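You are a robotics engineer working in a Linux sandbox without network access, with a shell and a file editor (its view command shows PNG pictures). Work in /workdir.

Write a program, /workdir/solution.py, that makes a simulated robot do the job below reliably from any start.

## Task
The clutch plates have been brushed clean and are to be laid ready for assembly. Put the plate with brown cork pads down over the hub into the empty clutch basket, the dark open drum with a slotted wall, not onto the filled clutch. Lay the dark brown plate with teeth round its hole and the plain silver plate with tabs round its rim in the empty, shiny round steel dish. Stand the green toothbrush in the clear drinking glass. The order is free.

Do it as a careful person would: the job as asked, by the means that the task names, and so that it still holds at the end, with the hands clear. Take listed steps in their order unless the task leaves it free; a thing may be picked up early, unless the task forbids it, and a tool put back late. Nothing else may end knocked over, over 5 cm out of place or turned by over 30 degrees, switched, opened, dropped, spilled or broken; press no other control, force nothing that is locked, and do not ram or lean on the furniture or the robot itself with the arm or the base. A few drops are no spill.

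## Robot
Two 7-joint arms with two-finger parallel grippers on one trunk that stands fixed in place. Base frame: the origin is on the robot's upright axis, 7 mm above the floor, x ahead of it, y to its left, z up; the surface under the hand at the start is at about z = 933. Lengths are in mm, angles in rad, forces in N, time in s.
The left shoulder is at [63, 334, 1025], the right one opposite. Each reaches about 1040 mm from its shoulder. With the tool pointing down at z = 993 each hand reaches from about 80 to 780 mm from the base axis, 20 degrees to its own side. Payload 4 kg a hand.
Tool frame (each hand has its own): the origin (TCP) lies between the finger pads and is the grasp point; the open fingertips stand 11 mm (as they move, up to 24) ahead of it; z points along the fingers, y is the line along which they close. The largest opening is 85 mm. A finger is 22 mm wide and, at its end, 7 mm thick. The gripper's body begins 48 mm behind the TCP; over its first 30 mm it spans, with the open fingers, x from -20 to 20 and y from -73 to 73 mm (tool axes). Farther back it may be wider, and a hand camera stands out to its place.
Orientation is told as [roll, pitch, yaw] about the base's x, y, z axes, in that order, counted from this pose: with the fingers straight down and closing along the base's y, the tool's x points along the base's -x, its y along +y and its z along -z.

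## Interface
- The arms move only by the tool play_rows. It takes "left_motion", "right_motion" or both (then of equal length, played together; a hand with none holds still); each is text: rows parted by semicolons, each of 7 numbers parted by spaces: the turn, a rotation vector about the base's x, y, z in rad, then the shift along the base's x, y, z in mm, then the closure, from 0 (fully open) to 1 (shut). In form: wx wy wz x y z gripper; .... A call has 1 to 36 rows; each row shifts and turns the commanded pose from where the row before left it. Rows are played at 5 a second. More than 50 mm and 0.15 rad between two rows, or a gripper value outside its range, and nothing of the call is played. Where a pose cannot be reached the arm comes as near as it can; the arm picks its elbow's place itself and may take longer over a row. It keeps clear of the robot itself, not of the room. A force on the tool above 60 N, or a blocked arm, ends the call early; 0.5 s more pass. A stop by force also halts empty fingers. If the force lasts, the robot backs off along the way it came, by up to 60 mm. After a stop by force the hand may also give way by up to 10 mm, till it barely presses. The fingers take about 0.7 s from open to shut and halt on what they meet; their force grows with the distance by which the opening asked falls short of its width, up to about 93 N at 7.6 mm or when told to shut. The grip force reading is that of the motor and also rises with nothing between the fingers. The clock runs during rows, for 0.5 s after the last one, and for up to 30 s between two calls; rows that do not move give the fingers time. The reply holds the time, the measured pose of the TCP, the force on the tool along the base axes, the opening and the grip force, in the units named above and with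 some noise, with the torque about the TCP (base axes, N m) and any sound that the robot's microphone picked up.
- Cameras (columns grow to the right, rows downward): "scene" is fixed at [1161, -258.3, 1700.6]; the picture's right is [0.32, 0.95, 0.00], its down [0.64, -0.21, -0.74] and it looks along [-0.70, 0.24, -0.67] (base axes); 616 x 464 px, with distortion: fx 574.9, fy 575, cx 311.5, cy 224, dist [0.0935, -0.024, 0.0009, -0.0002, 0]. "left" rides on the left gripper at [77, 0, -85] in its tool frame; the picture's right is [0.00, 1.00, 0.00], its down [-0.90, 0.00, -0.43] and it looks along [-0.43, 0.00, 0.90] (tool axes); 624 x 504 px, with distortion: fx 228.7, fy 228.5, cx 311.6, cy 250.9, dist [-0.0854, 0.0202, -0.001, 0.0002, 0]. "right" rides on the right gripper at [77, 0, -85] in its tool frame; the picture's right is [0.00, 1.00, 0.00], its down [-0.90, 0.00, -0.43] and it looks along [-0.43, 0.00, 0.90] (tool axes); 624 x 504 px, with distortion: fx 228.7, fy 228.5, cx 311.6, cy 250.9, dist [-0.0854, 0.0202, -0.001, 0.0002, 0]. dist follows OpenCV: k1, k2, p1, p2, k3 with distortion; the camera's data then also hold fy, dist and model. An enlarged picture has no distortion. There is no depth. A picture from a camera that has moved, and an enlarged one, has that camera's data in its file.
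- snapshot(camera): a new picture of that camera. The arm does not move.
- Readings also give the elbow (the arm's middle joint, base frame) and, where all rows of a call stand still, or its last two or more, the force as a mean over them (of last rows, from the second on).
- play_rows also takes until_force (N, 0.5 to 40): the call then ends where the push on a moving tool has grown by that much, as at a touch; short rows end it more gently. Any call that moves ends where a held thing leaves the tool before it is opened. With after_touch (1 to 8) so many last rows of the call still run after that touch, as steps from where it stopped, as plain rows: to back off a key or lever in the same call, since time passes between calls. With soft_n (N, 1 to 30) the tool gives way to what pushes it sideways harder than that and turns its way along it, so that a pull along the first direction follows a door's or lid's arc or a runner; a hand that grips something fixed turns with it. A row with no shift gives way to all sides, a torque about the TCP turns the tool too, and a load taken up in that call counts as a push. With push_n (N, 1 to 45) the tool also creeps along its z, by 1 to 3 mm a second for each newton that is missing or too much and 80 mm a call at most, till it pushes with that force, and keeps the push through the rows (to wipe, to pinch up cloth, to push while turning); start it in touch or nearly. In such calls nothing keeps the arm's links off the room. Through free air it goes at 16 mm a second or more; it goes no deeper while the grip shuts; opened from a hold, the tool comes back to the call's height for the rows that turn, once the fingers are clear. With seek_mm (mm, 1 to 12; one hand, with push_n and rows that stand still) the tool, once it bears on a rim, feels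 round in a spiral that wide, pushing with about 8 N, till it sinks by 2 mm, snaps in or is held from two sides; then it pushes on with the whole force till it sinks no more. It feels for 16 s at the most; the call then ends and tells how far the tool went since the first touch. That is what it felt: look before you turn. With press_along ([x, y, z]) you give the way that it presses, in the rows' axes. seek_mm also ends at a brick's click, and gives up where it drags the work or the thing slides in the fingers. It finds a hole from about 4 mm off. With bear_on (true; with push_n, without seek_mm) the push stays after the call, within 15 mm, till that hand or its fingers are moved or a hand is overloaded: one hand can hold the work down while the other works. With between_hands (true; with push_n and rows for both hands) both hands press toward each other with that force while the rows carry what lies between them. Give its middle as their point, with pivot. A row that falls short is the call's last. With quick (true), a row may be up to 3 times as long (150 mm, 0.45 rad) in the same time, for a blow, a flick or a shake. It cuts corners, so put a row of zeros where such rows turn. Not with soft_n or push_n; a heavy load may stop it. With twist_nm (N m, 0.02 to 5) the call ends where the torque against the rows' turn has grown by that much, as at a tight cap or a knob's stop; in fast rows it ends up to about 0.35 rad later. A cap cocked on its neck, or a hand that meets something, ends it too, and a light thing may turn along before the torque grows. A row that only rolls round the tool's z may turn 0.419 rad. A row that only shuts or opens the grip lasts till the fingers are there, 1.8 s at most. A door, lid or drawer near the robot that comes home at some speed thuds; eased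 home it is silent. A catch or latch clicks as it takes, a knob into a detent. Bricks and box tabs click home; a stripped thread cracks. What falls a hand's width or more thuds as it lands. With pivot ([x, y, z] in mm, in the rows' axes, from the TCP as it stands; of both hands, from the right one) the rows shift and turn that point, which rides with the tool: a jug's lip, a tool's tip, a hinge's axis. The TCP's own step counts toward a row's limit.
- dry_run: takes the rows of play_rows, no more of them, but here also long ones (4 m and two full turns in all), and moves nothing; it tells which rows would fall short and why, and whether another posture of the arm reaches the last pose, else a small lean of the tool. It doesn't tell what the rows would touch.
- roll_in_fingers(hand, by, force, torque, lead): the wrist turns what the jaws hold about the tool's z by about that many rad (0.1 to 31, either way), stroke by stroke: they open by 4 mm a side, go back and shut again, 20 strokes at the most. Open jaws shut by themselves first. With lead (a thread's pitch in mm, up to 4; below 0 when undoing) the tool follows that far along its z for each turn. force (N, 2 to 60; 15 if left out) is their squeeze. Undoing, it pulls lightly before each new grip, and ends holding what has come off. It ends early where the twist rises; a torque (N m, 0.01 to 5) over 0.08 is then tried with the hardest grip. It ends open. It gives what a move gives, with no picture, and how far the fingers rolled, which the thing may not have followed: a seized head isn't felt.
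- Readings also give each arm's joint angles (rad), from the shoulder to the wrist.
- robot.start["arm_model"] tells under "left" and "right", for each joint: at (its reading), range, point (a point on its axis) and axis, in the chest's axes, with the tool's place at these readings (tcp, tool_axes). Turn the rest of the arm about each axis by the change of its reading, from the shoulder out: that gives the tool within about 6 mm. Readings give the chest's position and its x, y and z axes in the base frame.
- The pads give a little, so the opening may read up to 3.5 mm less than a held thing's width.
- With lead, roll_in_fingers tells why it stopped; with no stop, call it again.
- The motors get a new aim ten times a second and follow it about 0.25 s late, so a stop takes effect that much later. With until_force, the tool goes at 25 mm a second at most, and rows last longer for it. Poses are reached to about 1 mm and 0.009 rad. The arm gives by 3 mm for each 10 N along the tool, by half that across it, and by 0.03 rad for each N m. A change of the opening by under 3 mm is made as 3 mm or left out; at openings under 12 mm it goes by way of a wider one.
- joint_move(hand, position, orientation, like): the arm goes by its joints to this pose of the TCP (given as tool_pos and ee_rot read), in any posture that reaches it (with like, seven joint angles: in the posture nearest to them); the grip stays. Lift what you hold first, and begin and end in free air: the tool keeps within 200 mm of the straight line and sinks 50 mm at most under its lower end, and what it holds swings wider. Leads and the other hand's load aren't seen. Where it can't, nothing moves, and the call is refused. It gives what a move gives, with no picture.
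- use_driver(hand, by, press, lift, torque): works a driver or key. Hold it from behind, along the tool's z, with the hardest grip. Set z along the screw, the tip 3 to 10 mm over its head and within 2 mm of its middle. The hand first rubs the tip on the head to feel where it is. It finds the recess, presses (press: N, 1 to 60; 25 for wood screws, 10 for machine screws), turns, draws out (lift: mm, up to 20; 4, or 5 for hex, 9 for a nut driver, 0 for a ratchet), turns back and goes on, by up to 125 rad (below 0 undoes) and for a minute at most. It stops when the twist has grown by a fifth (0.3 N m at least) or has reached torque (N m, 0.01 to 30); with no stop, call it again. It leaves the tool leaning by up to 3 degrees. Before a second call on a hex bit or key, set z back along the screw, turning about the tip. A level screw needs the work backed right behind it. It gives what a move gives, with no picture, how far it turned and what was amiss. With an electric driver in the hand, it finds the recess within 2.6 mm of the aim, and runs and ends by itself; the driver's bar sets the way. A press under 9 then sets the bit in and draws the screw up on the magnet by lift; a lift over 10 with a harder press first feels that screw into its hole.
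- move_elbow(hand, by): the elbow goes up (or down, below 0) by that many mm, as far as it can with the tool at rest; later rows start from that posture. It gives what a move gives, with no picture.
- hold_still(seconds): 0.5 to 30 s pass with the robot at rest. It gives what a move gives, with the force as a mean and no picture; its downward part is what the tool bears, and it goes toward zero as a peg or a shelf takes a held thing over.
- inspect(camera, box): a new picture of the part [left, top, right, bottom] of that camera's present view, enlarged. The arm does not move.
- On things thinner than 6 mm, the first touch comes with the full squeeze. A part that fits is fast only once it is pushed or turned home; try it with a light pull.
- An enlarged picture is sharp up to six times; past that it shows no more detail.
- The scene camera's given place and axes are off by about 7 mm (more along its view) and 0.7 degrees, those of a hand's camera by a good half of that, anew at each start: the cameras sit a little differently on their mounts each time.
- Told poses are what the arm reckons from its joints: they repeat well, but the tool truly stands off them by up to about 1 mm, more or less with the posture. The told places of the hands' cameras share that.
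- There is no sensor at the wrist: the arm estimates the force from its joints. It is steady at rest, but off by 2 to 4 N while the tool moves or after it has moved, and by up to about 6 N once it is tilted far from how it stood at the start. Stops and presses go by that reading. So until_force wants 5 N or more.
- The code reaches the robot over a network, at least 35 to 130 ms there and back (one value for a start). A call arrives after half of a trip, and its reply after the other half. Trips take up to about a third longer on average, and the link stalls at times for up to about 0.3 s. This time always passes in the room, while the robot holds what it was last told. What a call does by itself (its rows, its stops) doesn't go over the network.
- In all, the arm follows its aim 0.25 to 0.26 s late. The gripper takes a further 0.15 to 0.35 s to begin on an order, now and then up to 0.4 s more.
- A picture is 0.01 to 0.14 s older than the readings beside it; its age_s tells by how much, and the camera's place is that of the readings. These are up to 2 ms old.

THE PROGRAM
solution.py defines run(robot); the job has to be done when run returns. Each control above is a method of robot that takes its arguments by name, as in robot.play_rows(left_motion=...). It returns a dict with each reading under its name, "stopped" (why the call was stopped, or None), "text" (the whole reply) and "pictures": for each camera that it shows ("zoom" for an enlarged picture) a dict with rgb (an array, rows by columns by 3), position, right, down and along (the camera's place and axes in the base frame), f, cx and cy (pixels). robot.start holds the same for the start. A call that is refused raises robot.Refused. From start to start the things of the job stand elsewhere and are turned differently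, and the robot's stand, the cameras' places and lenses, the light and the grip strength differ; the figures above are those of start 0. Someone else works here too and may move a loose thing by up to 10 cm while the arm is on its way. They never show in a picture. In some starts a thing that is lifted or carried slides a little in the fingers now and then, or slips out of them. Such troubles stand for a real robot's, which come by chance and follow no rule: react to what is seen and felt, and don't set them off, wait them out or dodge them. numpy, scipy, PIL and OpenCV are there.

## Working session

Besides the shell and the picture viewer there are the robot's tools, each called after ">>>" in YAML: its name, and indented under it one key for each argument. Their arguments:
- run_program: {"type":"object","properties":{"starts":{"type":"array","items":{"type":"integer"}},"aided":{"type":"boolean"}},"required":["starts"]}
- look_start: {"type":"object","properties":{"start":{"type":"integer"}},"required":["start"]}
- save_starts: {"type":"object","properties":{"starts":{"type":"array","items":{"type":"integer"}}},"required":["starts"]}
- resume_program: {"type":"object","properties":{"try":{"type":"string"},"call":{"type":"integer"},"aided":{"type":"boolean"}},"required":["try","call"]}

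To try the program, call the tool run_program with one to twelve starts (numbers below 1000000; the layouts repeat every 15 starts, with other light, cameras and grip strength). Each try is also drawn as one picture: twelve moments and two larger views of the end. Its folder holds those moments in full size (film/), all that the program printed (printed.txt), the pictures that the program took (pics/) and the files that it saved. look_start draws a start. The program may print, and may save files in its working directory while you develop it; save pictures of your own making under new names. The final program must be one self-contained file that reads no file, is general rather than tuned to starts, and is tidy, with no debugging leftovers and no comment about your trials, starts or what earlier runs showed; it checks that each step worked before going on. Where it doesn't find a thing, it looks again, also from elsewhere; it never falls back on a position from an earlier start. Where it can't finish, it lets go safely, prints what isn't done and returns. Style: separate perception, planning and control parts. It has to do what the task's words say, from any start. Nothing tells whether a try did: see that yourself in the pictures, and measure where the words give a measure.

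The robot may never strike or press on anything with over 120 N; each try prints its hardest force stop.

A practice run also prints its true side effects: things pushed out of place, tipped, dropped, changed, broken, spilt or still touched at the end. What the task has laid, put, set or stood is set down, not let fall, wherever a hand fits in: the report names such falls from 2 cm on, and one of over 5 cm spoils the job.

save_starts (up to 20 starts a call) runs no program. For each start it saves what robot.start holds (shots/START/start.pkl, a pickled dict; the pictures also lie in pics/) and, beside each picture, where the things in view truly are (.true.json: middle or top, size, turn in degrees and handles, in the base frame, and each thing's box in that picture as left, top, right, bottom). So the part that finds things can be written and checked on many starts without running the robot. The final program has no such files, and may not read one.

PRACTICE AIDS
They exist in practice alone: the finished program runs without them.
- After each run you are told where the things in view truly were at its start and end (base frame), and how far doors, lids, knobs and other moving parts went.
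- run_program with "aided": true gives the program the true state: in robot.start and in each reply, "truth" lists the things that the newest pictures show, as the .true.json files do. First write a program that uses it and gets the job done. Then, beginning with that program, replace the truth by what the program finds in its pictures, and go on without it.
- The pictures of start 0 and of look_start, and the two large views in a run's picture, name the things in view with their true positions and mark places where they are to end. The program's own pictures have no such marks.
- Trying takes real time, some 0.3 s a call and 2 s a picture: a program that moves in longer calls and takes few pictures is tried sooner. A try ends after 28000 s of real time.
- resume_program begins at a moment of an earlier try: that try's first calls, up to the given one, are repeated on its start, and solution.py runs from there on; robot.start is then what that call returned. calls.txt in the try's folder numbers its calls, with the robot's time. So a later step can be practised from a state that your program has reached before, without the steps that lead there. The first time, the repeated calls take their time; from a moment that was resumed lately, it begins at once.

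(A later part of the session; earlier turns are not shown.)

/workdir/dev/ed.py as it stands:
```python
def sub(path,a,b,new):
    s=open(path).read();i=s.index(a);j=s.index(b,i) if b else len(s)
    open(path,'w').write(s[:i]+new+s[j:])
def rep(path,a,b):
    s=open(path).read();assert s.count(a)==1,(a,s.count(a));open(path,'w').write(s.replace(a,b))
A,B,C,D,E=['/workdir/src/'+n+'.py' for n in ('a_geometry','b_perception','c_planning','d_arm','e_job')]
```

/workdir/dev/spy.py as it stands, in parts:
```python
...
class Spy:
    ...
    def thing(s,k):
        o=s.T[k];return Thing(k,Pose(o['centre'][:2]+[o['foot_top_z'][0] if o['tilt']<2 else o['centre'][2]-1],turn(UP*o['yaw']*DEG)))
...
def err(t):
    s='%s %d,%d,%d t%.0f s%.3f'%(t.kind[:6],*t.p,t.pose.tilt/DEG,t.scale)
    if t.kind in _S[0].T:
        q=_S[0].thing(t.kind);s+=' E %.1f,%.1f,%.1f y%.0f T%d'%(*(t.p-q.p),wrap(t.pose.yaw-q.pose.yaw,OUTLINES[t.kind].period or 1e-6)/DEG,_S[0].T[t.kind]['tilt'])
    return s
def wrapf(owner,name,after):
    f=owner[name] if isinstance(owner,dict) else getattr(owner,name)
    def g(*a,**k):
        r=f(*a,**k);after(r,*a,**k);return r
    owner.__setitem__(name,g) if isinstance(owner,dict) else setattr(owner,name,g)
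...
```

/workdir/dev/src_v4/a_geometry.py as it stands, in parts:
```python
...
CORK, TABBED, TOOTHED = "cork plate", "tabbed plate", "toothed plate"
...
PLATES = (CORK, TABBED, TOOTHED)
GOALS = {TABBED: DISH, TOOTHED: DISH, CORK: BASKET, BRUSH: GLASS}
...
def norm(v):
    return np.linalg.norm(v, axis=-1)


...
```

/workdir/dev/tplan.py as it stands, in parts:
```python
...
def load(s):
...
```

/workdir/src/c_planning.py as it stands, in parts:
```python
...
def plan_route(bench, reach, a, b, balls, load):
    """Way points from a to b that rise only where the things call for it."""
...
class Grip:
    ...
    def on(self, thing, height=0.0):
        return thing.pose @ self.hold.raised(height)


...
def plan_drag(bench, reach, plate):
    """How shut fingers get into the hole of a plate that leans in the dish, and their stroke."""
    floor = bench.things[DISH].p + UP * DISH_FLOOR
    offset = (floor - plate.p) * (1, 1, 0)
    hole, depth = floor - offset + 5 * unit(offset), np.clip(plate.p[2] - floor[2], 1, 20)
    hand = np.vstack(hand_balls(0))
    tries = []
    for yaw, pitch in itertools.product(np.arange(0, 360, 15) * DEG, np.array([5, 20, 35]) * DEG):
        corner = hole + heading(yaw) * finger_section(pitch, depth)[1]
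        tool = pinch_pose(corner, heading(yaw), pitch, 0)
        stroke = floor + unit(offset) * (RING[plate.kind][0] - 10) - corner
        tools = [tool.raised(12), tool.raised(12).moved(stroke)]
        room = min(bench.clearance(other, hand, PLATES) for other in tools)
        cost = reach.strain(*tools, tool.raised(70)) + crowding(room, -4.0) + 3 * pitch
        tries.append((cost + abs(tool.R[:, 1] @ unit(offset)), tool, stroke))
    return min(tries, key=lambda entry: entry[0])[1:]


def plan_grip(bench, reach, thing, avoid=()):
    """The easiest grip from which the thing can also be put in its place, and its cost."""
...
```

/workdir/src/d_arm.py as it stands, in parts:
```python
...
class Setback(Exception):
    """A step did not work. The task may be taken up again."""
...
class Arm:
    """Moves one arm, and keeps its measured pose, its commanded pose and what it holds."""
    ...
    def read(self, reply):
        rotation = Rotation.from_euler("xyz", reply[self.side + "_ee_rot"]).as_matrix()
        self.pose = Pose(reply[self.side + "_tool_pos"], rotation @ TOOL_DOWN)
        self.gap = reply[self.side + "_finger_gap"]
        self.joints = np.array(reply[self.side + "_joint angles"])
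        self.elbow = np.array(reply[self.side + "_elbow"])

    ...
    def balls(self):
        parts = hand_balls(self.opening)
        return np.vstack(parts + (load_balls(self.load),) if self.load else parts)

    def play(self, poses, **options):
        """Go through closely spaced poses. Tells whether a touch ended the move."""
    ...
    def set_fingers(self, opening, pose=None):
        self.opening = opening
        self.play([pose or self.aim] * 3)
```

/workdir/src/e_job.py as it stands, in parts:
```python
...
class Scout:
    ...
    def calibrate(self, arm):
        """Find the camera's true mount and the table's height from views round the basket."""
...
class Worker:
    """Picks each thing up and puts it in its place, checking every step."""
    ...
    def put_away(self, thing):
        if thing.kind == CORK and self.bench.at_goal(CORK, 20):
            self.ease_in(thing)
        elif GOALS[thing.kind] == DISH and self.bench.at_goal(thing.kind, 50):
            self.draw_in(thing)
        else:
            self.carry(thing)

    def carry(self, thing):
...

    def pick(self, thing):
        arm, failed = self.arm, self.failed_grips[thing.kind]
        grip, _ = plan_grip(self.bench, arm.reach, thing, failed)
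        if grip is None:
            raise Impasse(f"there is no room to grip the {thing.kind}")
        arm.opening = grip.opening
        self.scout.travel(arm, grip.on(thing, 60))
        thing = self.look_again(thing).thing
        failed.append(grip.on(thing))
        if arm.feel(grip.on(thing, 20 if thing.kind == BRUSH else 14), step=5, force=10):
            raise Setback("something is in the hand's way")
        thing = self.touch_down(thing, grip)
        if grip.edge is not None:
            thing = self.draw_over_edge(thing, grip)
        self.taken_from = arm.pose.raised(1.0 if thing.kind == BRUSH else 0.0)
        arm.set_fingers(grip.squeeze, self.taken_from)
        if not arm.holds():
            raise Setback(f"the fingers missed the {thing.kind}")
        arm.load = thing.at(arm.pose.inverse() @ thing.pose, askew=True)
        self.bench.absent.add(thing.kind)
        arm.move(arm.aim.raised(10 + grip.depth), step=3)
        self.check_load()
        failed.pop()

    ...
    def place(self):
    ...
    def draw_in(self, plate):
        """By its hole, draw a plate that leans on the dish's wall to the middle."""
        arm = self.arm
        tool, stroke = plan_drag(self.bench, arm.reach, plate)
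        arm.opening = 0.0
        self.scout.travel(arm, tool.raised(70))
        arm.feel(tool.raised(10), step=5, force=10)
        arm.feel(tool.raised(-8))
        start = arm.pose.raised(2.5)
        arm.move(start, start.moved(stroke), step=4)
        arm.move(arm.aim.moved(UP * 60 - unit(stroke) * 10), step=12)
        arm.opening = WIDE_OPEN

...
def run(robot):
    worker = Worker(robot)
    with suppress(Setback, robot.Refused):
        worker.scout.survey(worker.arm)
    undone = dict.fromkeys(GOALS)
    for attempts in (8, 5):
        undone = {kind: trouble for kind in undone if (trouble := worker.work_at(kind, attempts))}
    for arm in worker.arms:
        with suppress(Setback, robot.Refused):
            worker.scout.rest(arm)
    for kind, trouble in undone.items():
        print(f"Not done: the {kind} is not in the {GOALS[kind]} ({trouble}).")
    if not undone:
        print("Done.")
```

```bash
cd /workdir && sed -i 's/and their stroke\./and their pull./; s/^        stroke = floor/        pull = floor/; s/\.moved(stroke)/.moved(pull)/; s/tool, stroke/tool, pull/; s/unit(stroke)/unit(pull)/' src/c_planning.py src/e_job.py && cat > /tmp/e4.py <<'EOF'
exec(open('/workdir/dev/ed.py').read())
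sub(E,'''        else:
            self.carry(thing)''','''    def pick(self''','''        elif not self.change_arms(thing):
            self.pick(thing)
            self.place()

    def change_arms(self, thing):
        """Go on with the other arm if it has it much easier. Tells whether it is to go on."""
        arm = min(self.arms, key=lambda arm: (0 if arm is self.arm else 2.0) + plan_grip(
            self.bench, arm.reach, thing, self.failed_grips[thing.kind])[1])
        if arm is not self.arm:
            with suppress(Setback):
                self.scout.calibrate(arm)
                self.arm = arm
                return True
        return False

''')
rep(E,'for attempts in (8, 5):','for attempts in (12, 8):')
EOF
python3 /tmp/e4.py; cat > dev/x_near.py <<'EOF'
# experiment: let each plate go once, close to its goal
_rng=np.random.default_rng();_done=set();_tr=Arm.travel;_LIMIT=1100
def _drop(self,bench,goal):
    if not self.load or self.load.kind in _done: return _tr(self,bench,goal)
    k=self.load.kind
    path=self.path(plan_route(bench,self.reach,self.aim,goal,self.balls(),self.load),step=8)
    want=_rng.uniform(10,100) if k==CORK else _rng.uniform(28,80)
    d=[norm(((t@self.load.pose).p-bench.things[GOALS[k]].p)[:2]) for t in path]
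    i=min(len(d)-1,([x<want for x in d]+[True]).index(True))
    self.play(path[:i+1]);o=self.opening;_done.add(k)
    self.set_fingers(self.gap+9);self.set_fingers(o)
    raise Setback('FORCED DROP at %d'%d[i])
Arm.travel=_drop
_wa=Worker.work_at
Worker.work_at=lambda s,k,n:_wa(s,k,n) if k in PLATES else None
for _n in('draw_in','ease_in'): wrapf(Worker,_n,lambda r,w,t,n=_n:D(n.upper(),err(t)))
EOF
python3 dev/lint.py; dev/build.sh; python3 dev/lint.py; dev/build.sh spy x_near
```

```text
unused l
unused l
_view {'v'}
after {'view'}
undefined set()
1916 solution.py
unused run
undefined set()
2010 solution.py
```

>>> run_program:
  starts: [45,47,49,50,54,57]
  aided: true

```text
start 45: the program ran to its end; ended at 494 s after 392 calls; force stops 0; side effects: none; picture: runs/032_start45/film.png
truly, at the start (base frame, mm): cork-lined clutch plate middle [695.0, 202.0, 935.0], turned 35.0 degrees; clutch basket top [562.0, 66.0, 936.0], turned -94.0 degrees; toothed clutch plate middle [477.0, -128.0, 979.0], turned -94.0 degrees; steel parts dish middle [718.0, 15.0, 954.0], turned -94.0 degrees; tabbed clutch plate middle [515.0, 242.0, 984.0], turned -94.0 degrees; green toothbrush middle [382.0, 206.0, 940.0], turned 118.0 degrees; tumbler middle [475.0, -292.0, 979.0], turned 57.0 degrees; wood offcut middle [477.0, -128.0, 955.0], turned -4.0 degrees; wood offcut middle [545.0, 248.0, 958.0], turned -94.0 degrees; empty clutch basket middle [562.0, 66.0, 958.0], turned -94.0 degrees
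truly, at the end (base frame, mm): cork-lined clutch plate middle [561.0, 66.0, 937.0], turned -93.0 degrees; clutch basket top [561.0, 67.0, 936.0], turned -94.0 degrees; toothed clutch plate middle [721.0, 11.0, 949.0], turned 36.0 degrees; steel parts dish middle [718.0, 14.0, 954.0], turned -94.0 degrees; tabbed clutch plate middle [718.0, 11.0, 948.0], turned -140.0 degrees; green toothbrush middle [382.0, 206.0, 940.0], turned 118.0 degrees; tumbler middle [475.0, -292.0, 979.0], turned 57.0 degrees; oiling brush middle [531.0, -598.0, 940.0], turned 86.0 degrees
tabbed plate: the tabbed plate has moved
tabbed plate: FORCED DROP at 63
toothed plate: FORCED DROP at 65
cork plate: stopped in row 4 (left hand): the held thing left the tool
cork plate: FORCED DROP at 35
cork plate: stopped in row 1 (left hand): the held thing left the tool
cork plate: stopped in row 5 (left hand): the held thing left the tool
Done.

start 47: the program ran to its end; ended at 405 s after 300 calls; force stops 0; side effects: none; picture: runs/032_start47/film.png
truly, at the start (base frame, mm): cork-lined clutch plate middle [821.0, 206.0, 944.0], turned -98.0 degrees; clutch basket top [707.0, 42.0, 945.0], turned -92.0 degrees; toothed clutch plate middle [631.0, -156.0, 988.0], turned -92.0 degrees; steel parts dish middle [865.0, -3.0, 963.0], turned -92.0 degrees; tabbed clutch plate middle [651.0, 214.0, 993.0], turned -92.0 degrees; green toothbrush middle [582.0, 164.0, 950.0], turned -91.0 degrees; tumbler middle [478.0, -359.0, 988.0], turned 82.0 degrees; wood offcut middle [631.0, -156.0, 965.0], turned -2.0 degrees
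truly, at the end (base frame, mm): cork-lined clutch plate middle [706.0, 41.0, 947.0], turned -30.0 degrees; clutch basket top [706.0, 41.0, 945.0], turned -91.0 degrees; toothed clutch plate middle [782.0, -26.0, 973.0], turned -94.0 degrees; steel parts dish middle [865.0, -3.0, 963.0], turned -92.0 degrees; tabbed clutch plate middle [865.0, -2.0, 957.0], turned -56.0 degrees; green toothbrush middle [582.0, 164.0, 950.0], turned -91.0 degrees; tumbler middle [478.0, -359.0, 988.0], turned 82.0 degrees
tabbed plate: FORCED DROP at 45
toothed plate: FORCED DROP at 71
toothed plate: there is no room to grip the toothed plate
toothed plate: there is no room to grip the toothed plate
cork plate: FORCED DROP at 68
toothed plate: there is no room to grip the toothed plate
toothed plate: there is no room to grip the toothed plate
Not done: the toothed plate is not in the steel dish (there is no room to grip the toothed plate).

start 49: the program ran to its end; ended at 364 s after 288 calls; force stops 0; side effects: none; picture: runs/032_start49/film.png
truly, at the start (base frame, mm): cork-lined clutch plate middle [691.0, 406.0, 937.0], turned -99.0 degrees; clutch basket top [574.0, 170.0, 938.0], turned -87.0 degrees; toothed clutch plate middle [515.0, -33.0, 981.0], turned -87.0 degrees; steel parts dish middle [736.0, 139.0, 956.0], turned -87.0 degrees; tabbed clutch plate middle [505.0, 338.0, 986.0], turned -87.0 degrees; green toothbrush middle [342.0, 70.0, 943.0], turned 105.0 degrees; tumbler middle [516.0, -210.0, 981.0], turned -164.0 degrees; wood offcut middle [515.0, -33.0, 958.0], turned 3.0 degrees; empty clutch basket middle [574.0, 170.0, 961.0], turned -87.0 degrees; hardwood board middle [772.0, -67.0, 941.0], turned -87.0 degrees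; red rag middle [793.0, -36.0, 952.0], its own corners [[656.0, -7.0, 948.0], [737.0, -133.0, 948.0], [914.0, -108.0, 945.0], [803.0, 63.0, 943.0]], 54% lying open
truly, at the end (base frame, mm): cork-lined clutch plate middle [573.0, 170.0, 940.0], turned -147.0 degrees; clutch basket top [573.0, 170.0, 938.0], turned -87.0 degrees; toothed clutch plate middle [743.0, 136.0, 952.0], turned -166.0 degrees; steel parts dish middle [737.0, 138.0, 956.0], turned -86.0 degrees; tabbed clutch plate middle [741.0, 136.0, 950.0], turned -21.0 degrees; green toothbrush middle [342.0, 70.0, 943.0], turned 105.0 degrees; tumbler middle [516.0, -210.0, 981.0], turned -164.0 degrees
tabbed plate: FORCED DROP at 27
toothed plate: stopped in row 7 (left hand): the held thing left the tool
toothed plate: FORCED DROP at 67
cork plate: FORCED DROP at 76
Done.

start 50: the program ran to its end; ended at 363 s after 290 calls; force stops 0; side effects: none; picture: runs/032_start50/film.png
truly, at the start (base frame, mm): cork-lined clutch plate middle [735.0, 219.0, 949.0], turned 22.0 degrees; clutch basket top [518.0, 54.0, 950.0], turned -96.0 degrees; toothed clutch plate middle [426.0, -137.0, 993.0], turned -96.0 degrees; steel parts dish middle [673.0, -4.0, 969.0], turned -96.0 degrees; tabbed clutch plate middle [478.0, 231.0, 998.0], turned -96.0 degrees; green toothbrush middle [324.0, 85.0, 955.0], turned -77.0 degrees; tumbler middle [332.0, -348.0, 994.0], turned 134.0 degrees; wood offcut middle [426.0, -137.0, 970.0], turned -6.0 degrees; empty clutch basket middle [518.0, 54.0, 973.0], turned -96.0 degrees; hardwood board middle [674.0, -214.0, 954.0], turned -96.0 degrees; red rag middle [700.0, -187.0, 965.0], its own corners [[569.0, -135.0, 961.0],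 [628.0, -272.0, 961.0], [807.0, -278.0, 959.0], [726.0, -91.0, 955.0]], 54% lying open
truly, at the end (base frame, mm): cork-lined clutch plate middle [517.0, 53.0, 952.0], turned -36.0 degrees; clutch basket top [517.0, 53.0, 950.0], turned -96.0 degrees; toothed clutch plate middle [657.0, -7.0, 969.0], turned -112.0 degrees; steel parts dish middle [673.0, -6.0, 969.0], turned -97.0 degrees; tabbed clutch plate middle [678.0, -7.0, 962.0], turned -33.0 degrees; green toothbrush middle [324.0, 85.0, 955.0], turned -77.0 degrees; tumbler middle [332.0, -348.0, 994.0], turned 134.0 degrees; oiling brush middle [463.0, -609.0, 955.0], turned 84.0 degrees; steel wash tray middle [569.0, -611.0, 985.0], turned -96.0 degrees
tabbed plate: the fingers missed the tabbed plate
tabbed plate: the fingers missed the tabbed plate
tabbed plate: FORCED DROP at 70
toothed plate: FORCED DROP at 41
cork plate: FORCED DROP at 91
Done.

start 54: the program ran to its end; ended at 409 s after 315 calls; force stops 0; side effects: none; picture: runs/032_start54/film.png
truly, at the start (base frame, mm): cork-lined clutch plate middle [665.0, 225.0, 941.0], turned 157.0 degrees; clutch basket top [532.0, 65.0, 942.0], turned -89.0 degrees; toothed clutch plate middle [464.0, -136.0, 985.0], turned -89.0 degrees; steel parts dish middle [693.0, 26.0, 960.0], turned -89.0 degrees; tabbed clutch plate middle [471.0, 236.0, 990.0], turned -89.0 degrees; green toothbrush middle [304.0, -36.0, 946.0], turned -77.0 degrees; tumbler middle [383.0, -430.0, 985.0], turned -41.0 degrees; wood offcut middle [464.0, -136.0, 962.0], turned 1.0 degrees; wood offcut middle [501.0, 245.0, 964.0], turned -89.0 degrees; empty clutch basket middle [532.0, 65.0, 965.0], turned -89.0 degrees
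truly, at the end (base frame, mm): cork-lined clutch plate middle [532.0, 65.0, 944.0], turned 32.0 degrees; clutch basket top [532.0, 65.0, 942.0], turned -90.0 degrees; toothed clutch plate middle [680.0, 18.0, 964.0], turned -98.0 degrees; steel parts dish middle [698.0, 19.0, 960.0], turned -88.0 degrees; tabbed clutch plate middle [703.0, 17.0, 954.0], turned 0.0 degrees; green toothbrush middle [304.0, -36.0, 946.0], turned -77.0 degrees; tumbler middle [383.0, -430.0, 985.0], turned -41.0 degrees; oiling brush middle [557.0, -600.0, 947.0], turned 91.0 degrees
tabbed plate: FORCED DROP at 67
toothed plate: FORCED DROP at 37
cork plate: FORCED DROP at 39
Done.

start 57: the program ran to its end; ended at 386 s after 282 calls; force stops 0; side effects: none; picture: runs/032_start57/film.png
truly, at the start (base frame, mm): cork-lined clutch plate middle [750.0, 336.0, 940.0], turned 64.0 degrees; clutch basket top [556.0, 157.0, 941.0], turned -88.0 degrees; toothed clutch plate middle [493.0, -45.0, 984.0], turned -88.0 degrees; steel parts dish middle [717.0, 123.0, 959.0], turned -88.0 degrees; tabbed clutch plate middle [490.0, 326.0, 989.0], turned -88.0 degrees; green toothbrush middle [370.0, -85.0, 945.0], turned -88.0 degrees; tumbler middle [438.0, -257.0, 984.0], turned -166.0 degrees; wood offcut middle [493.0, -45.0, 960.0], turned 2.0 degrees; empty clutch basket middle [556.0, 157.0, 964.0], turned -88.0 degrees; wood offcut middle [519.0, 336.0, 963.0], turned -88.0 degrees
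truly, at the end (base frame, mm): cork-lined clutch plate middle [556.0, 156.0, 943.0], turned 153.0 degrees; clutch basket top [555.0, 156.0, 941.0], turned -88.0 degrees; toothed clutch plate middle [702.0, 120.0, 959.0], turned -112.0 degrees; steel parts dish middle [717.0, 123.0, 959.0], turned -88.0 degrees; tabbed clutch plate middle [722.0, 123.0, 953.0], turned -30.0 degrees; green toothbrush middle [370.0, -85.0, 945.0], turned -88.0 degrees; tumbler middle [438.0, -257.0, 984.0], turned -166.0 degrees
truly, parts that move: idle screw of the near carburettor turns from 0 (shut) to 720 (open) degrees: 0 at the start, 0 to 0 on the way, 0 at the end
tabbed plate: FORCED DROP at 31
toothed plate: the toothed plate has moved
toothed plate: FORCED DROP at 44
cork plate: the cork plate has moved
cork plate: FORCED DROP at 23
Done.
```

```bash
cd /workdir && ls && wc -l src/*.py && ls runs | tail -15
```

```text
__pycache__
dev
pics
runs
shots
solution.py
src
start0
  175 src/a_geometry.py
  554 src/b_perception.py
  543 src/c_planning.py
  137 src/d_arm.py
  507 src/e_job.py
 1916 total
030_start110
030_start113
030_start118
031_start106
031_start107
031_start109
031_start110
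031_start113
031_start118
032_start45
032_start47
032_start49
032_start50
032_start54
032_start57
```

```bash
cd /workdir && cat src/e_job.py
```

```text
def enlarge(robot, camera, pose, point, radius):
    """A new picture of a level disc round a point, by a camera that stands at this pose."""
    lens = robot.start["pictures"][camera]
    rim = pose.local(point + radius * heading(np.arange(16) * np.pi / 8))
    pixels = rim[:, :2] / np.maximum(rim[:, 2:], 10) * lens["f"] + (lens["cx"], lens["cy"])
    size = np.array(lens["rgb"].shape[1::-1])
    low = np.clip(pixels.min(0), 0, size - 40)
    part = np.r_[low, np.clip(pixels.max(0), low + 40, size)].astype(int).tolist()
    return robot.inspect(camera=camera, box=part)["pictures"]["zoom"]


class Eye:
    """An arm's camera, and where it truly sits against its told place."""

    def __init__(self, robot, arm):
        self.robot, self.arm = robot, arm
        self.mount = arm.pose.inverse() @ camera_pose(robot.start["pictures"][arm.side])
        self.correction, self.calibrated = Pose(np.zeros(3)), False

    def view(self, point, radius):
        picture = enlarge(self.robot, self.arm.side, self.arm.pose @ self.mount, point, radius)
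        hand = np.vstack(hand_balls(self.arm.gap, webbed=False))
        return View(picture, self.correction, self.in_room(hand))

    def from_afar(self, thing):
        """A view by the scene camera, for a thing that the hand hides from its own."""
        pose = camera_pose(self.robot.start["pictures"]["scene"])
        radius = OUTLINES[thing.kind].radius + 40
        picture = enlarge(self.robot, "scene", pose, middle_of(thing), radius)
        return View(picture, Pose(np.zeros(3)), self.in_room(self.arm.balls()))

    def in_room(self, balls):
        return np.c_[self.arm.pose.world(balls[:, :3]), balls[:, 3]]

    def past_load(self, view):
        """The view with what the arm holds masked as well."""
        if self.arm.load:
            view.hide(self.in_room(load_balls(self.arm.load)))
        return view

    def close_up(self, thing, margin):
        return self.past_load(self.view(middle_of(thing), OUTLINES[thing.kind].radius + margin))


class Scout:
    """Takes the hand cameras round the table and keeps the bench up to date."""

    NOMINAL_LEVEL = 938.0
    GRID = [(400, 250), (700, 250), (700, -50), (400, -50), (400, -350), (700, -350),
            (950, -50), (950, 250), (550, 450), (550, -600), (550, 100), (550, -200)]
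    CALIBRATION_VIEWS = [dict(aside=70, pitch=12, distance=170),
                         dict(aside=35, pitch=48, distance=170, aim=8),
                         dict(pitch=0, distance=260, aim=0),
                         dict(aside=-35, pitch=48, distance=170, aim=8),
                         dict(aside=-70, pitch=12, distance=170)]

    def __init__(self, robot, arms):
        self.arms = arms
        self.eyes = {arm: Eye(robot, arm) for arm in arms}
        self.bench = Bench(self.NOMINAL_LEVEL)
        self.level_known = False
        self.resting = set()

    def travel(self, arm, goal):
        """Take an arm to a pose over the table, with the other one out of its way."""
        for other in self.arms:
            if other is not arm:
                self.rest(other)
        self.resting.discard(arm)
        arm.travel(self.bench, goal)

    def rest(self, arm):
        if arm not in self.resting:
            arm.travel(self.bench, upright_pose(self.bench, arm.reach, arm.outward * 55 * DEG))
            self.resting.add(arm)

    def face(self, arm, point, **how):
        """Turn a camera on a point: this arm's if it can. Returns that eye, or None."""
        if arm.load:
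            how.update(beside=-np.copysign(30, arm.load.p[1]), aim=0)
        for looker in [arm] if arm.load else sorted(self.arms, key=lambda other: other is not arm):
            tool = plan_view(self.bench, looker.reach, point, looker.balls(), **how)
            if tool is not None:
                self.travel(looker, tool)
                return self.eyes[looker]
        return None

    def heights(self, kind, view):
        """Between which heights a thing may seem to stand, if its size is not quite known."""
        level = self.bench.level
        doubt = 0.07 * (view.pose.p[2] - level) + (3 if self.level_known else 10)
        return level - doubt, level + doubt + (55 if kind in PLATES else 0)

    def note(self, match):
        """Enter a thing on the bench; what stands on the table is scaled to do so."""
        thing, level = match.thing, self.bench.level
        if thing.pose.tilt < 2.5 * DEG:
            thing = thing.at(thing.pose.flat())
        if not thing.askew and (thing.kind not in PLATES or thing.p[2] < level + 12):
            thing = match.view.at_level(thing, level)
        self.bench.put(thing)
        return thing

    def scan(self, arm, place, kinds):
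        """Look over the table round a place. Returns the kinds found there."""
        point = np.array([*place[:2], self.bench.level])
        eye = self.face(arm, point, distance=380, aim=6)
        if not eye:
            return set()
        wide = eye.past_load(eye.view(point, 220))
        leads = []
        for kind in kinds:
            guess = self.bench.things.get(kind, Thing(kind, None)).at(Pose(point))
            leads += [refine(wide, thing)
                      for thing in search(wide, guess, 190, self.heights(kind, wide), guess.askew)]
        seen = []
        for lead in sorted(filter(is_likely, leads), key=lambda match: -match.support):
            thing = lead.thing
            if all(norm((thing.p - other.thing.p)[:2]) > 40 for other in seen):
                seen += filter(None, [identify(eye.close_up(thing, 30), thing)])
        found = set()
        for match in seen:
            if match.thing.kind not in found and self.is_real(arm, match):
                found.add(self.note(match).kind)
        return found

    def is_real(self, arm, match):
        """Whether a match that might be chance is seen at the same place from another side."""
        thing = match.thing
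        if thing.kind == BRUSH or (OUTLINES[thing.kind].period and thing.pose.tilt < 5 * DEG):
            return True
        aside = wrap(bearing(thing.p - match.view.pose.p) - bearing(thing.p - arm.reach.shoulder))
        other = self.sight(arm, thing, aside=-np.copysign(45, aside), pitch=30, distance=220)
        return bool(other) and norm(other.thing.p - thing.p) < 16

    def survey(self, arm):
        """Look over the table, place by place, until all things and blocks have been seen."""
        missing = {*GOALS, *GOALS.values()}
        for place in self.GRID:
            if missing:
                missing -= self.scan(arm, place, sorted(missing))
        self.calibrate(arm)
        for thing in filter(self.bench.is_on_block, list(self.bench.things.values())):
            self.locate(arm, thing.kind)

    def sight(self, arm, thing, **how):
        """Look closely at where a thing should be."""
        eye = self.face(arm, middle_of(thing), **how)
        if not eye:
            return None
        view = eye.close_up(thing, 28)
        return recognise(view, thing, 25, self.heights(thing.kind, view))

    def examine(self, arm, thing):
        """A thing's match where it should be, or None. A fallen brush needs several views."""
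        match = self.sight(arm, thing, **(dict(pitch=30, distance=230) if arm.load else {}))
        if match and thing.kind == BRUSH and thing.askew:
            views = [match.view, *self.side_views(arm, match.thing.p, 60, 130)]
            match.thing = place_bar(views, match.thing, self.bench.level)
        return match if match and match.thing else None

    def side_views(self, arm, point, aside, radius):
        """Slanting views of a point from the left and from the right."""
        eyes = (self.face(arm, point, aside=angle, pitch=35, distance=280, aim=5)
                for angle in (aside, -aside))
        return [eye.view(point, radius) for eye in eyes if eye]

    def locate(self, arm, kind):
        """Find where a thing is now; if it is not where it was, look round for it."""
        bench, known = self.bench, self.bench.things.get(kind)
        match = known and self.examine(arm, known)
        places = self.GRID
        if known:
            places = sorted([known.p[:2], *places], key=lambda place: norm(place - known.p[:2]))
        for place in places[:3] if arm.load else places:
            if not match and self.scan(arm, place, [kind]):
                match = self.examine(arm, bench.things[kind])
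        if not match:
            if known:
                bench.things[kind] = known.at(known.pose, askew=kind in GOALS)
            raise Impasse(f"the {kind} was not found")
        thing = self.note(match)
        self.map_block(arm, thing)
        return thing

    def map_block(self, arm, thing):
        """If a thing is a plate that lies on a block, enter that on the bench."""
        if self.bench.is_on_block(thing) and (eye := self.face(arm, thing.p)):
            self.bench.add_block(*find_block(eye.view(thing.p, 120), thing, self.bench.level))

    def calibrate(self, arm):
        """Find the camera's true mount and the table's height from views round the basket."""
        eye = self.eyes[arm]
        if eye.calibrated:
            return
        if BASKET not in self.bench.things:
            self.locate(arm, BASKET)
        basket = self.bench.things[BASKET]
        matches = [self.sight(arm, basket, **how) for how in self.CALIBRATION_VIEWS
                   if plan_view(self.bench, arm.reach, middle_of(basket), arm.balls(), **how)]
        matches = [match for match in matches if match]
        miss = np.inf
        if len(matches) >= 4:
            basket = matches[0].thing
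            matches = [turned_like(match, basket) for match in matches]
            basket, change, miss = adjust(basket, matches, freedom(scale=0.05, mount=(4, 0.007)), 3)
        if miss > 1.2:
            self.locate(arm, BASKET)
            raise Setback("the views of the basket do not agree")
        eye.correction, eye.calibrated = eye.correction @ change, True
        self.bench.things[BASKET] = basket
        self.bench.set_level(basket.p[2])
        self.level_known = True


class Worker:
    """Picks each thing up and puts it in its place, checking every step."""

    def __init__(self, robot):
        self.robot = robot
        self.arms = [Arm(robot, side) for side in ("left", "right")]
        self.scout = Scout(robot, self.arms)
        self.bench = self.scout.bench
        self.taken_from = self.afar = None
        self.failed_grips = {kind: [] for kind in GOALS}

    @property
    def eye(self):
        return self.scout.eyes[self.arm]

    def find_stray(self, kind):
        """Look at a thing and at its goal, which a plate may cover.

        Returns the thing, unless it is in its place.
        """
        self.scout.calibrate(self.arm)
        try:
            if kind != CORK or not self.bench.at_goal(CORK, 70):
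                self.find_goal(kind)
        except Impasse:
            if kind == BRUSH or GOALS[kind] not in self.bench.things:
                raise
        if kind == BRUSH and self.bench.at_goal(BRUSH, 110) and self.brush_stands():
            return None
        thing = self.scout.locate(self.arm, kind)
        return None if kind in PLATES and self.bench.is_laid(thing) else thing

    def put_away(self, thing):
        if thing.kind == CORK and self.bench.at_goal(CORK, 20):
            self.ease_in(thing)
        elif GOALS[thing.kind] == DISH and self.bench.at_goal(thing.kind, 50):
            self.draw_in(thing)
        elif not self.change_arms(thing):
            self.pick(thing)
            self.place()

    def change_arms(self, thing):
        """Go on with the other arm if it has it much easier. Tells whether it is to go on."""
        arm = min(self.arms, key=lambda arm: (0 if arm is self.arm else 2.0) + plan_grip(
            self.bench, arm.reach, thing, self.failed_grips[thing.kind])[1])
        if arm is not self.arm:
            with suppress(Setback):
                self.scout.calibrate(arm)
                self.arm = arm
                return True
        return False

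    def pick(self, thing):
        arm, failed = self.arm, self.failed_grips[thing.kind]
        grip, _ = plan_grip(self.bench, arm.reach, thing, failed)
        if grip is None:
            raise Impasse(f"there is no room to grip the {thing.kind}")
        arm.opening = grip.opening
        self.scout.travel(arm, grip.on(thing, 60))
        thing = self.look_again(thing).thing
        failed.append(grip.on(thing))
        if arm.feel(grip.on(thing, 20 if thing.kind == BRUSH else 14), step=5, force=10):
            raise Setback("something is in the hand's way")
        thing = self.touch_down(thing, grip)
        if grip.edge is not None:
            thing = self.draw_over_edge(thing, grip)
        self.taken_from = arm.pose.raised(1.0 if thing.kind == BRUSH else 0.0)
        arm.set_fingers(grip.squeeze, self.taken_from)
        if not arm.holds():
            raise Setback(f"the fingers missed the {thing.kind}")
        arm.load = thing.at(arm.pose.inverse() @ thing.pose, askew=True)
        self.bench.absent.add(thing.kind)
        arm.move(arm.aim.raised(10 + grip.depth), step=3)
        self.check_load()
        failed.pop()

    def look_again(self, thing):
        """Match a thing that lies under the open hand; if it lies flat, at its known level."""
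        view = self.eye.close_up(thing, 15)
        match = recognise(view, thing, 10, thing.p[2] + np.array([-8, 8]), shown=0.3)
        if not match or norm(match.thing.p - thing.p) > 14:
            raise Setback(f"the {thing.kind} has moved")
        match = turned_like(match, thing)
        if thing.pose.tilt < 2.5 * DEG:
            match.thing = view.at_level(match.thing.at(match.thing.pose.flat()), thing.p[2])
        return match

    def touch_down(self, thing, grip):
        """Lower the open fingers onto what the thing lies on, which tells its height and size."""
        arm = self.arm
        match = self.look_again(thing)
        thing = match.thing
        for clear in (14 if thing.kind == BRUSH else 6, 3):
            arm.settle(grip.on(thing, clear))
            touched = arm.feel(grip.on(thing, -(grip.depth or GRIP_DEPTH)))
            error = arm.pose.p[2] - grip.on(thing).p[2]
            if error > 5.5:
                raise Setback(f"the fingers came down on top of the {thing.kind}")
            if not touched or (thing.askew and abs(error) > 2):
                break
            thing = match.view.at_level(match.thing, thing.p[2] + error)
            if norm(grip.on(thing).p - arm.pose.p) < 1.5:
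                break
        return thing

    def draw_over_edge(self, plate, grip):
        """Draw a plate out by its hole, bit by bit, until the fingers sink beside its block."""
        arm, start, outward = self.arm, plate.p, unit(grip.edge)
        for _ in range(20):
            left = (start + grip.edge - plate.p) @ outward
            if arm.pose.p[2] < grip.on(plate, -grip.depth / 2).p[2] or left < 9:
                return plate
            step = np.clip(left - 16, 4, 9)
            arm.move(grip.on(plate, 0.2).moved(outward * (step + 5)), step=3)
            plate = self.look_again(plate.at(plate.pose.moved(outward * step))).thing
            arm.settle(grip.on(plate, 1.5))
            arm.feel(grip.on(plate, -grip.depth))
        raise Setback(f"the {plate.kind} could not be drawn over the edge")

    def check_load(self):
        """Make sure that the load is held, and see how."""
        arm = self.arm
        if not arm.holds():
            raise Setback(f"the {arm.load.kind} is not in the fingers")
        if arm.load.kind in PLATES:
            held = arm.load.at(arm.pose @ arm.load.pose)
            match = follow(self.eye.view(held.p, 70), held)
            if not match:
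                raise Setback(f"the {held.kind} does not sit right in the fingers")
            arm.load = held.at(arm.pose.inverse() @ match.thing.pose)

    def plan_release(self, near=None):
        release, _ = plan_release(self.bench, self.arm.reach, self.arm.load, near)
        if release is None:
            raise Setback(f"the {GOALS[self.arm.load.kind]} is out of reach")
        return release

    def find_goal(self, kind):
        """Locate a thing's goal; the glass, which the hand will hide, in the scene camera too."""
        goal, self.afar = self.scout.locate(self.arm, GOALS[kind]), None
        if goal.kind == GLASS:
            self.afar = recognise(self.eye.from_afar(goal), goal, 35, goal.p[2] + np.array([-8, 8]))
        return goal

    def sees_goal(self):
        """Whether the load's goal is still where it was found."""
        if self.afar:
            return bool(follow_goal(self.eye.from_afar(self.afar.thing), self.afar.thing))
        goal = self.bench.things[GOALS[self.arm.load.kind]]
        goal = follow_goal(self.eye.close_up(goal, 10), goal)
        if goal and goal.kind == BASKET:
            self.bench.put(goal)
        return bool(goal)

    def bring_down(self, watchful):
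        """Bring the load to where it can be let go. False if its goal is not there."""
        arm = self.arm
        release = self.plan_release()
        self.scout.travel(arm, way_in(self.bench, arm.load, release)[0])
        self.check_load()
        if watchful and not self.sees_goal():
            return False
        release = self.plan_release(release)
        way = way_in(self.bench, arm.load, release)
        arm.move(*way, step=6)
        arm.feel(release, step=5, force=8)
        if arm.pose.p[2] > release.p[2] + 5 or (watchful and not self.sees_goal()):
            arm.move(*way[::-1], step=10)
            return False
        if arm.load.kind == CORK:
            self.line_up(release)
        return True

    def line_up(self, release):
        """Bring the held plate's middle and tabs exactly over the hub and the slots."""
        arm = self.arm
        for _ in range(3):
            self.check_load()
            release = self.plan_release(release)
            now, wanted = arm.pose @ arm.load.pose, release @ arm.load.pose
            if norm((wanted.p - now.p)[:2]) < 0.4 and abs(wrap(wanted.yaw - now.yaw)) < 0.007:
                break
            arm.settle(release)

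    def place(self):
        arm = self.arm
        kind, watchful = arm.load.kind, True
        for _ in range(3):
            if self.bring_down(watchful):
                break
            before = self.bench.things[GOALS[kind]]
            watchful = norm(self.find_goal(kind).p - before.p) > 8
        else:
            raise Setback(f"the {kind} could not be brought into the {GOALS[kind]}")
        self.let_go({CORK: 4.5, BRUSH: 10}.get(kind, 8))
        back = -arm.aim.R[:, 2] * 45 + UP * 15 if kind == BRUSH else UP * 45
        arm.move(arm.reach.within(arm.aim.moved(back)), step=12)
        arm.opening = WIDE_OPEN

    def let_go(self, wider):
        arm = self.arm
        pose = arm.pose @ arm.load.pose
        if not arm.holds():
            pose = pose.flat().raised(self.taken_from.p[2] - arm.pose.p[2])
        self.bench.put(arm.load.at(pose.flat() if arm.load.kind in PLATES else pose))
        arm.load = None
        arm.set_fingers(arm.gap + wider)

    def brush_stands(self):
        glass = self.bench.things[GLASS]
        views = self.scout.side_views(self.arm, glass.p + UP * 80, 40, 100)
        return bool(views) and standing_share(views, glass) > 0.85

    def ease_in(self, plate):
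        """With both fingertips on a plate that hangs on the basket, turn it until it drops in."""
        arm, basket = self.arm, self.bench.things[BASKET]
        basket = follow_goal(self.eye.close_up(basket, 10), basket) or basket
        press, sweep = plan_nudge(self.bench, arm.reach, plate)
        arm.opening = NUDGE_OPENING * plate.scale
        self.scout.travel(arm, press.raised(55))
        arm.feel(press.raised(8), step=5, force=10)
        if arm.feel(press.raised(-12)):
            pressed = arm.pose.raised(-1.5)
            centred = pressed.moved((basket.p - plate.p) * (1, 1, 0))
            arm.move(pressed, *(centred.turned(UP * angle, basket.p)
                                for angle in np.linspace(0, sweep, 28)), step=2)
        arm.move(arm.aim.raised(60), step=12)
        arm.opening = WIDE_OPEN

    def draw_in(self, plate):
        """By its hole, draw a plate that leans on the dish's wall to the middle."""
        arm = self.arm
        tool, pull = plan_drag(self.bench, arm.reach, plate)
        arm.opening = 0.0
        self.scout.travel(arm, tool.raised(70))
        arm.feel(tool.raised(10), step=5, force=10)
        arm.feel(tool.raised(-8))
        start = arm.pose.raised(2.5)
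        arm.move(start, start.moved(pull), step=4)
        arm.move(arm.aim.moved(UP * 60 - unit(pull) * 10), step=12)
        arm.opening = WIDE_OPEN

    def recover(self):
        """After a setback: put back what is still held, and get clear."""
        arm = self.arm
        with suppress(Setback, self.robot.Refused):
            if arm.load and arm.holds():
                if norm(arm.pose.p - self.taken_from.p) > 30:
                    self.scout.travel(arm, self.taken_from.raised(40))
                arm.feel(self.taken_from, step=4)
        with suppress(Setback, self.robot.Refused):
            if arm.load:
                self.let_go(6 if arm.holds() else 13)
        with suppress(Setback, self.robot.Refused):
            if self.bench.clearance(arm.pose, arm.balls()) < 40:
                arm.move(arm.reach.within(arm.aim.raised(60)), step=12)
        arm.opening = WIDE_OPEN

    def work_at(self, kind, attempts):
        """Try to put a thing in its place. Returns None if it is there, else what went wrong."""
        trouble, impasses = "it did not stay there", 0
        for attempt in range(attempts + 1):
            try:
                stray = self.find_stray(kind)
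                if not stray:
                    return None
                if attempt < attempts:
                    self.put_away(stray)
            except (Setback, self.robot.Refused) as setback:
                trouble, impasses = str(setback), impasses + isinstance(setback, Impasse)
                print(f"{kind}: {trouble}")
                self.recover()
            if impasses > 1:
                break
        return trouble


def run(robot):
    worker = Worker(robot)
    with suppress(Setback, robot.Refused):
        worker.scout.survey(worker.arm)
    undone = dict.fromkeys(GOALS)
    for attempts in (12, 8):
        undone = {kind: trouble for kind in undone if (trouble := worker.work_at(kind, attempts))}
    for arm in worker.arms:
        with suppress(Setback, robot.Refused):
            worker.scout.rest(arm)
    for kind, trouble in undone.items():
        print(f"Not done: the {kind} is not in the {GOALS[kind]} ({trouble}).")
    if not undone:
        print("Done.")
```

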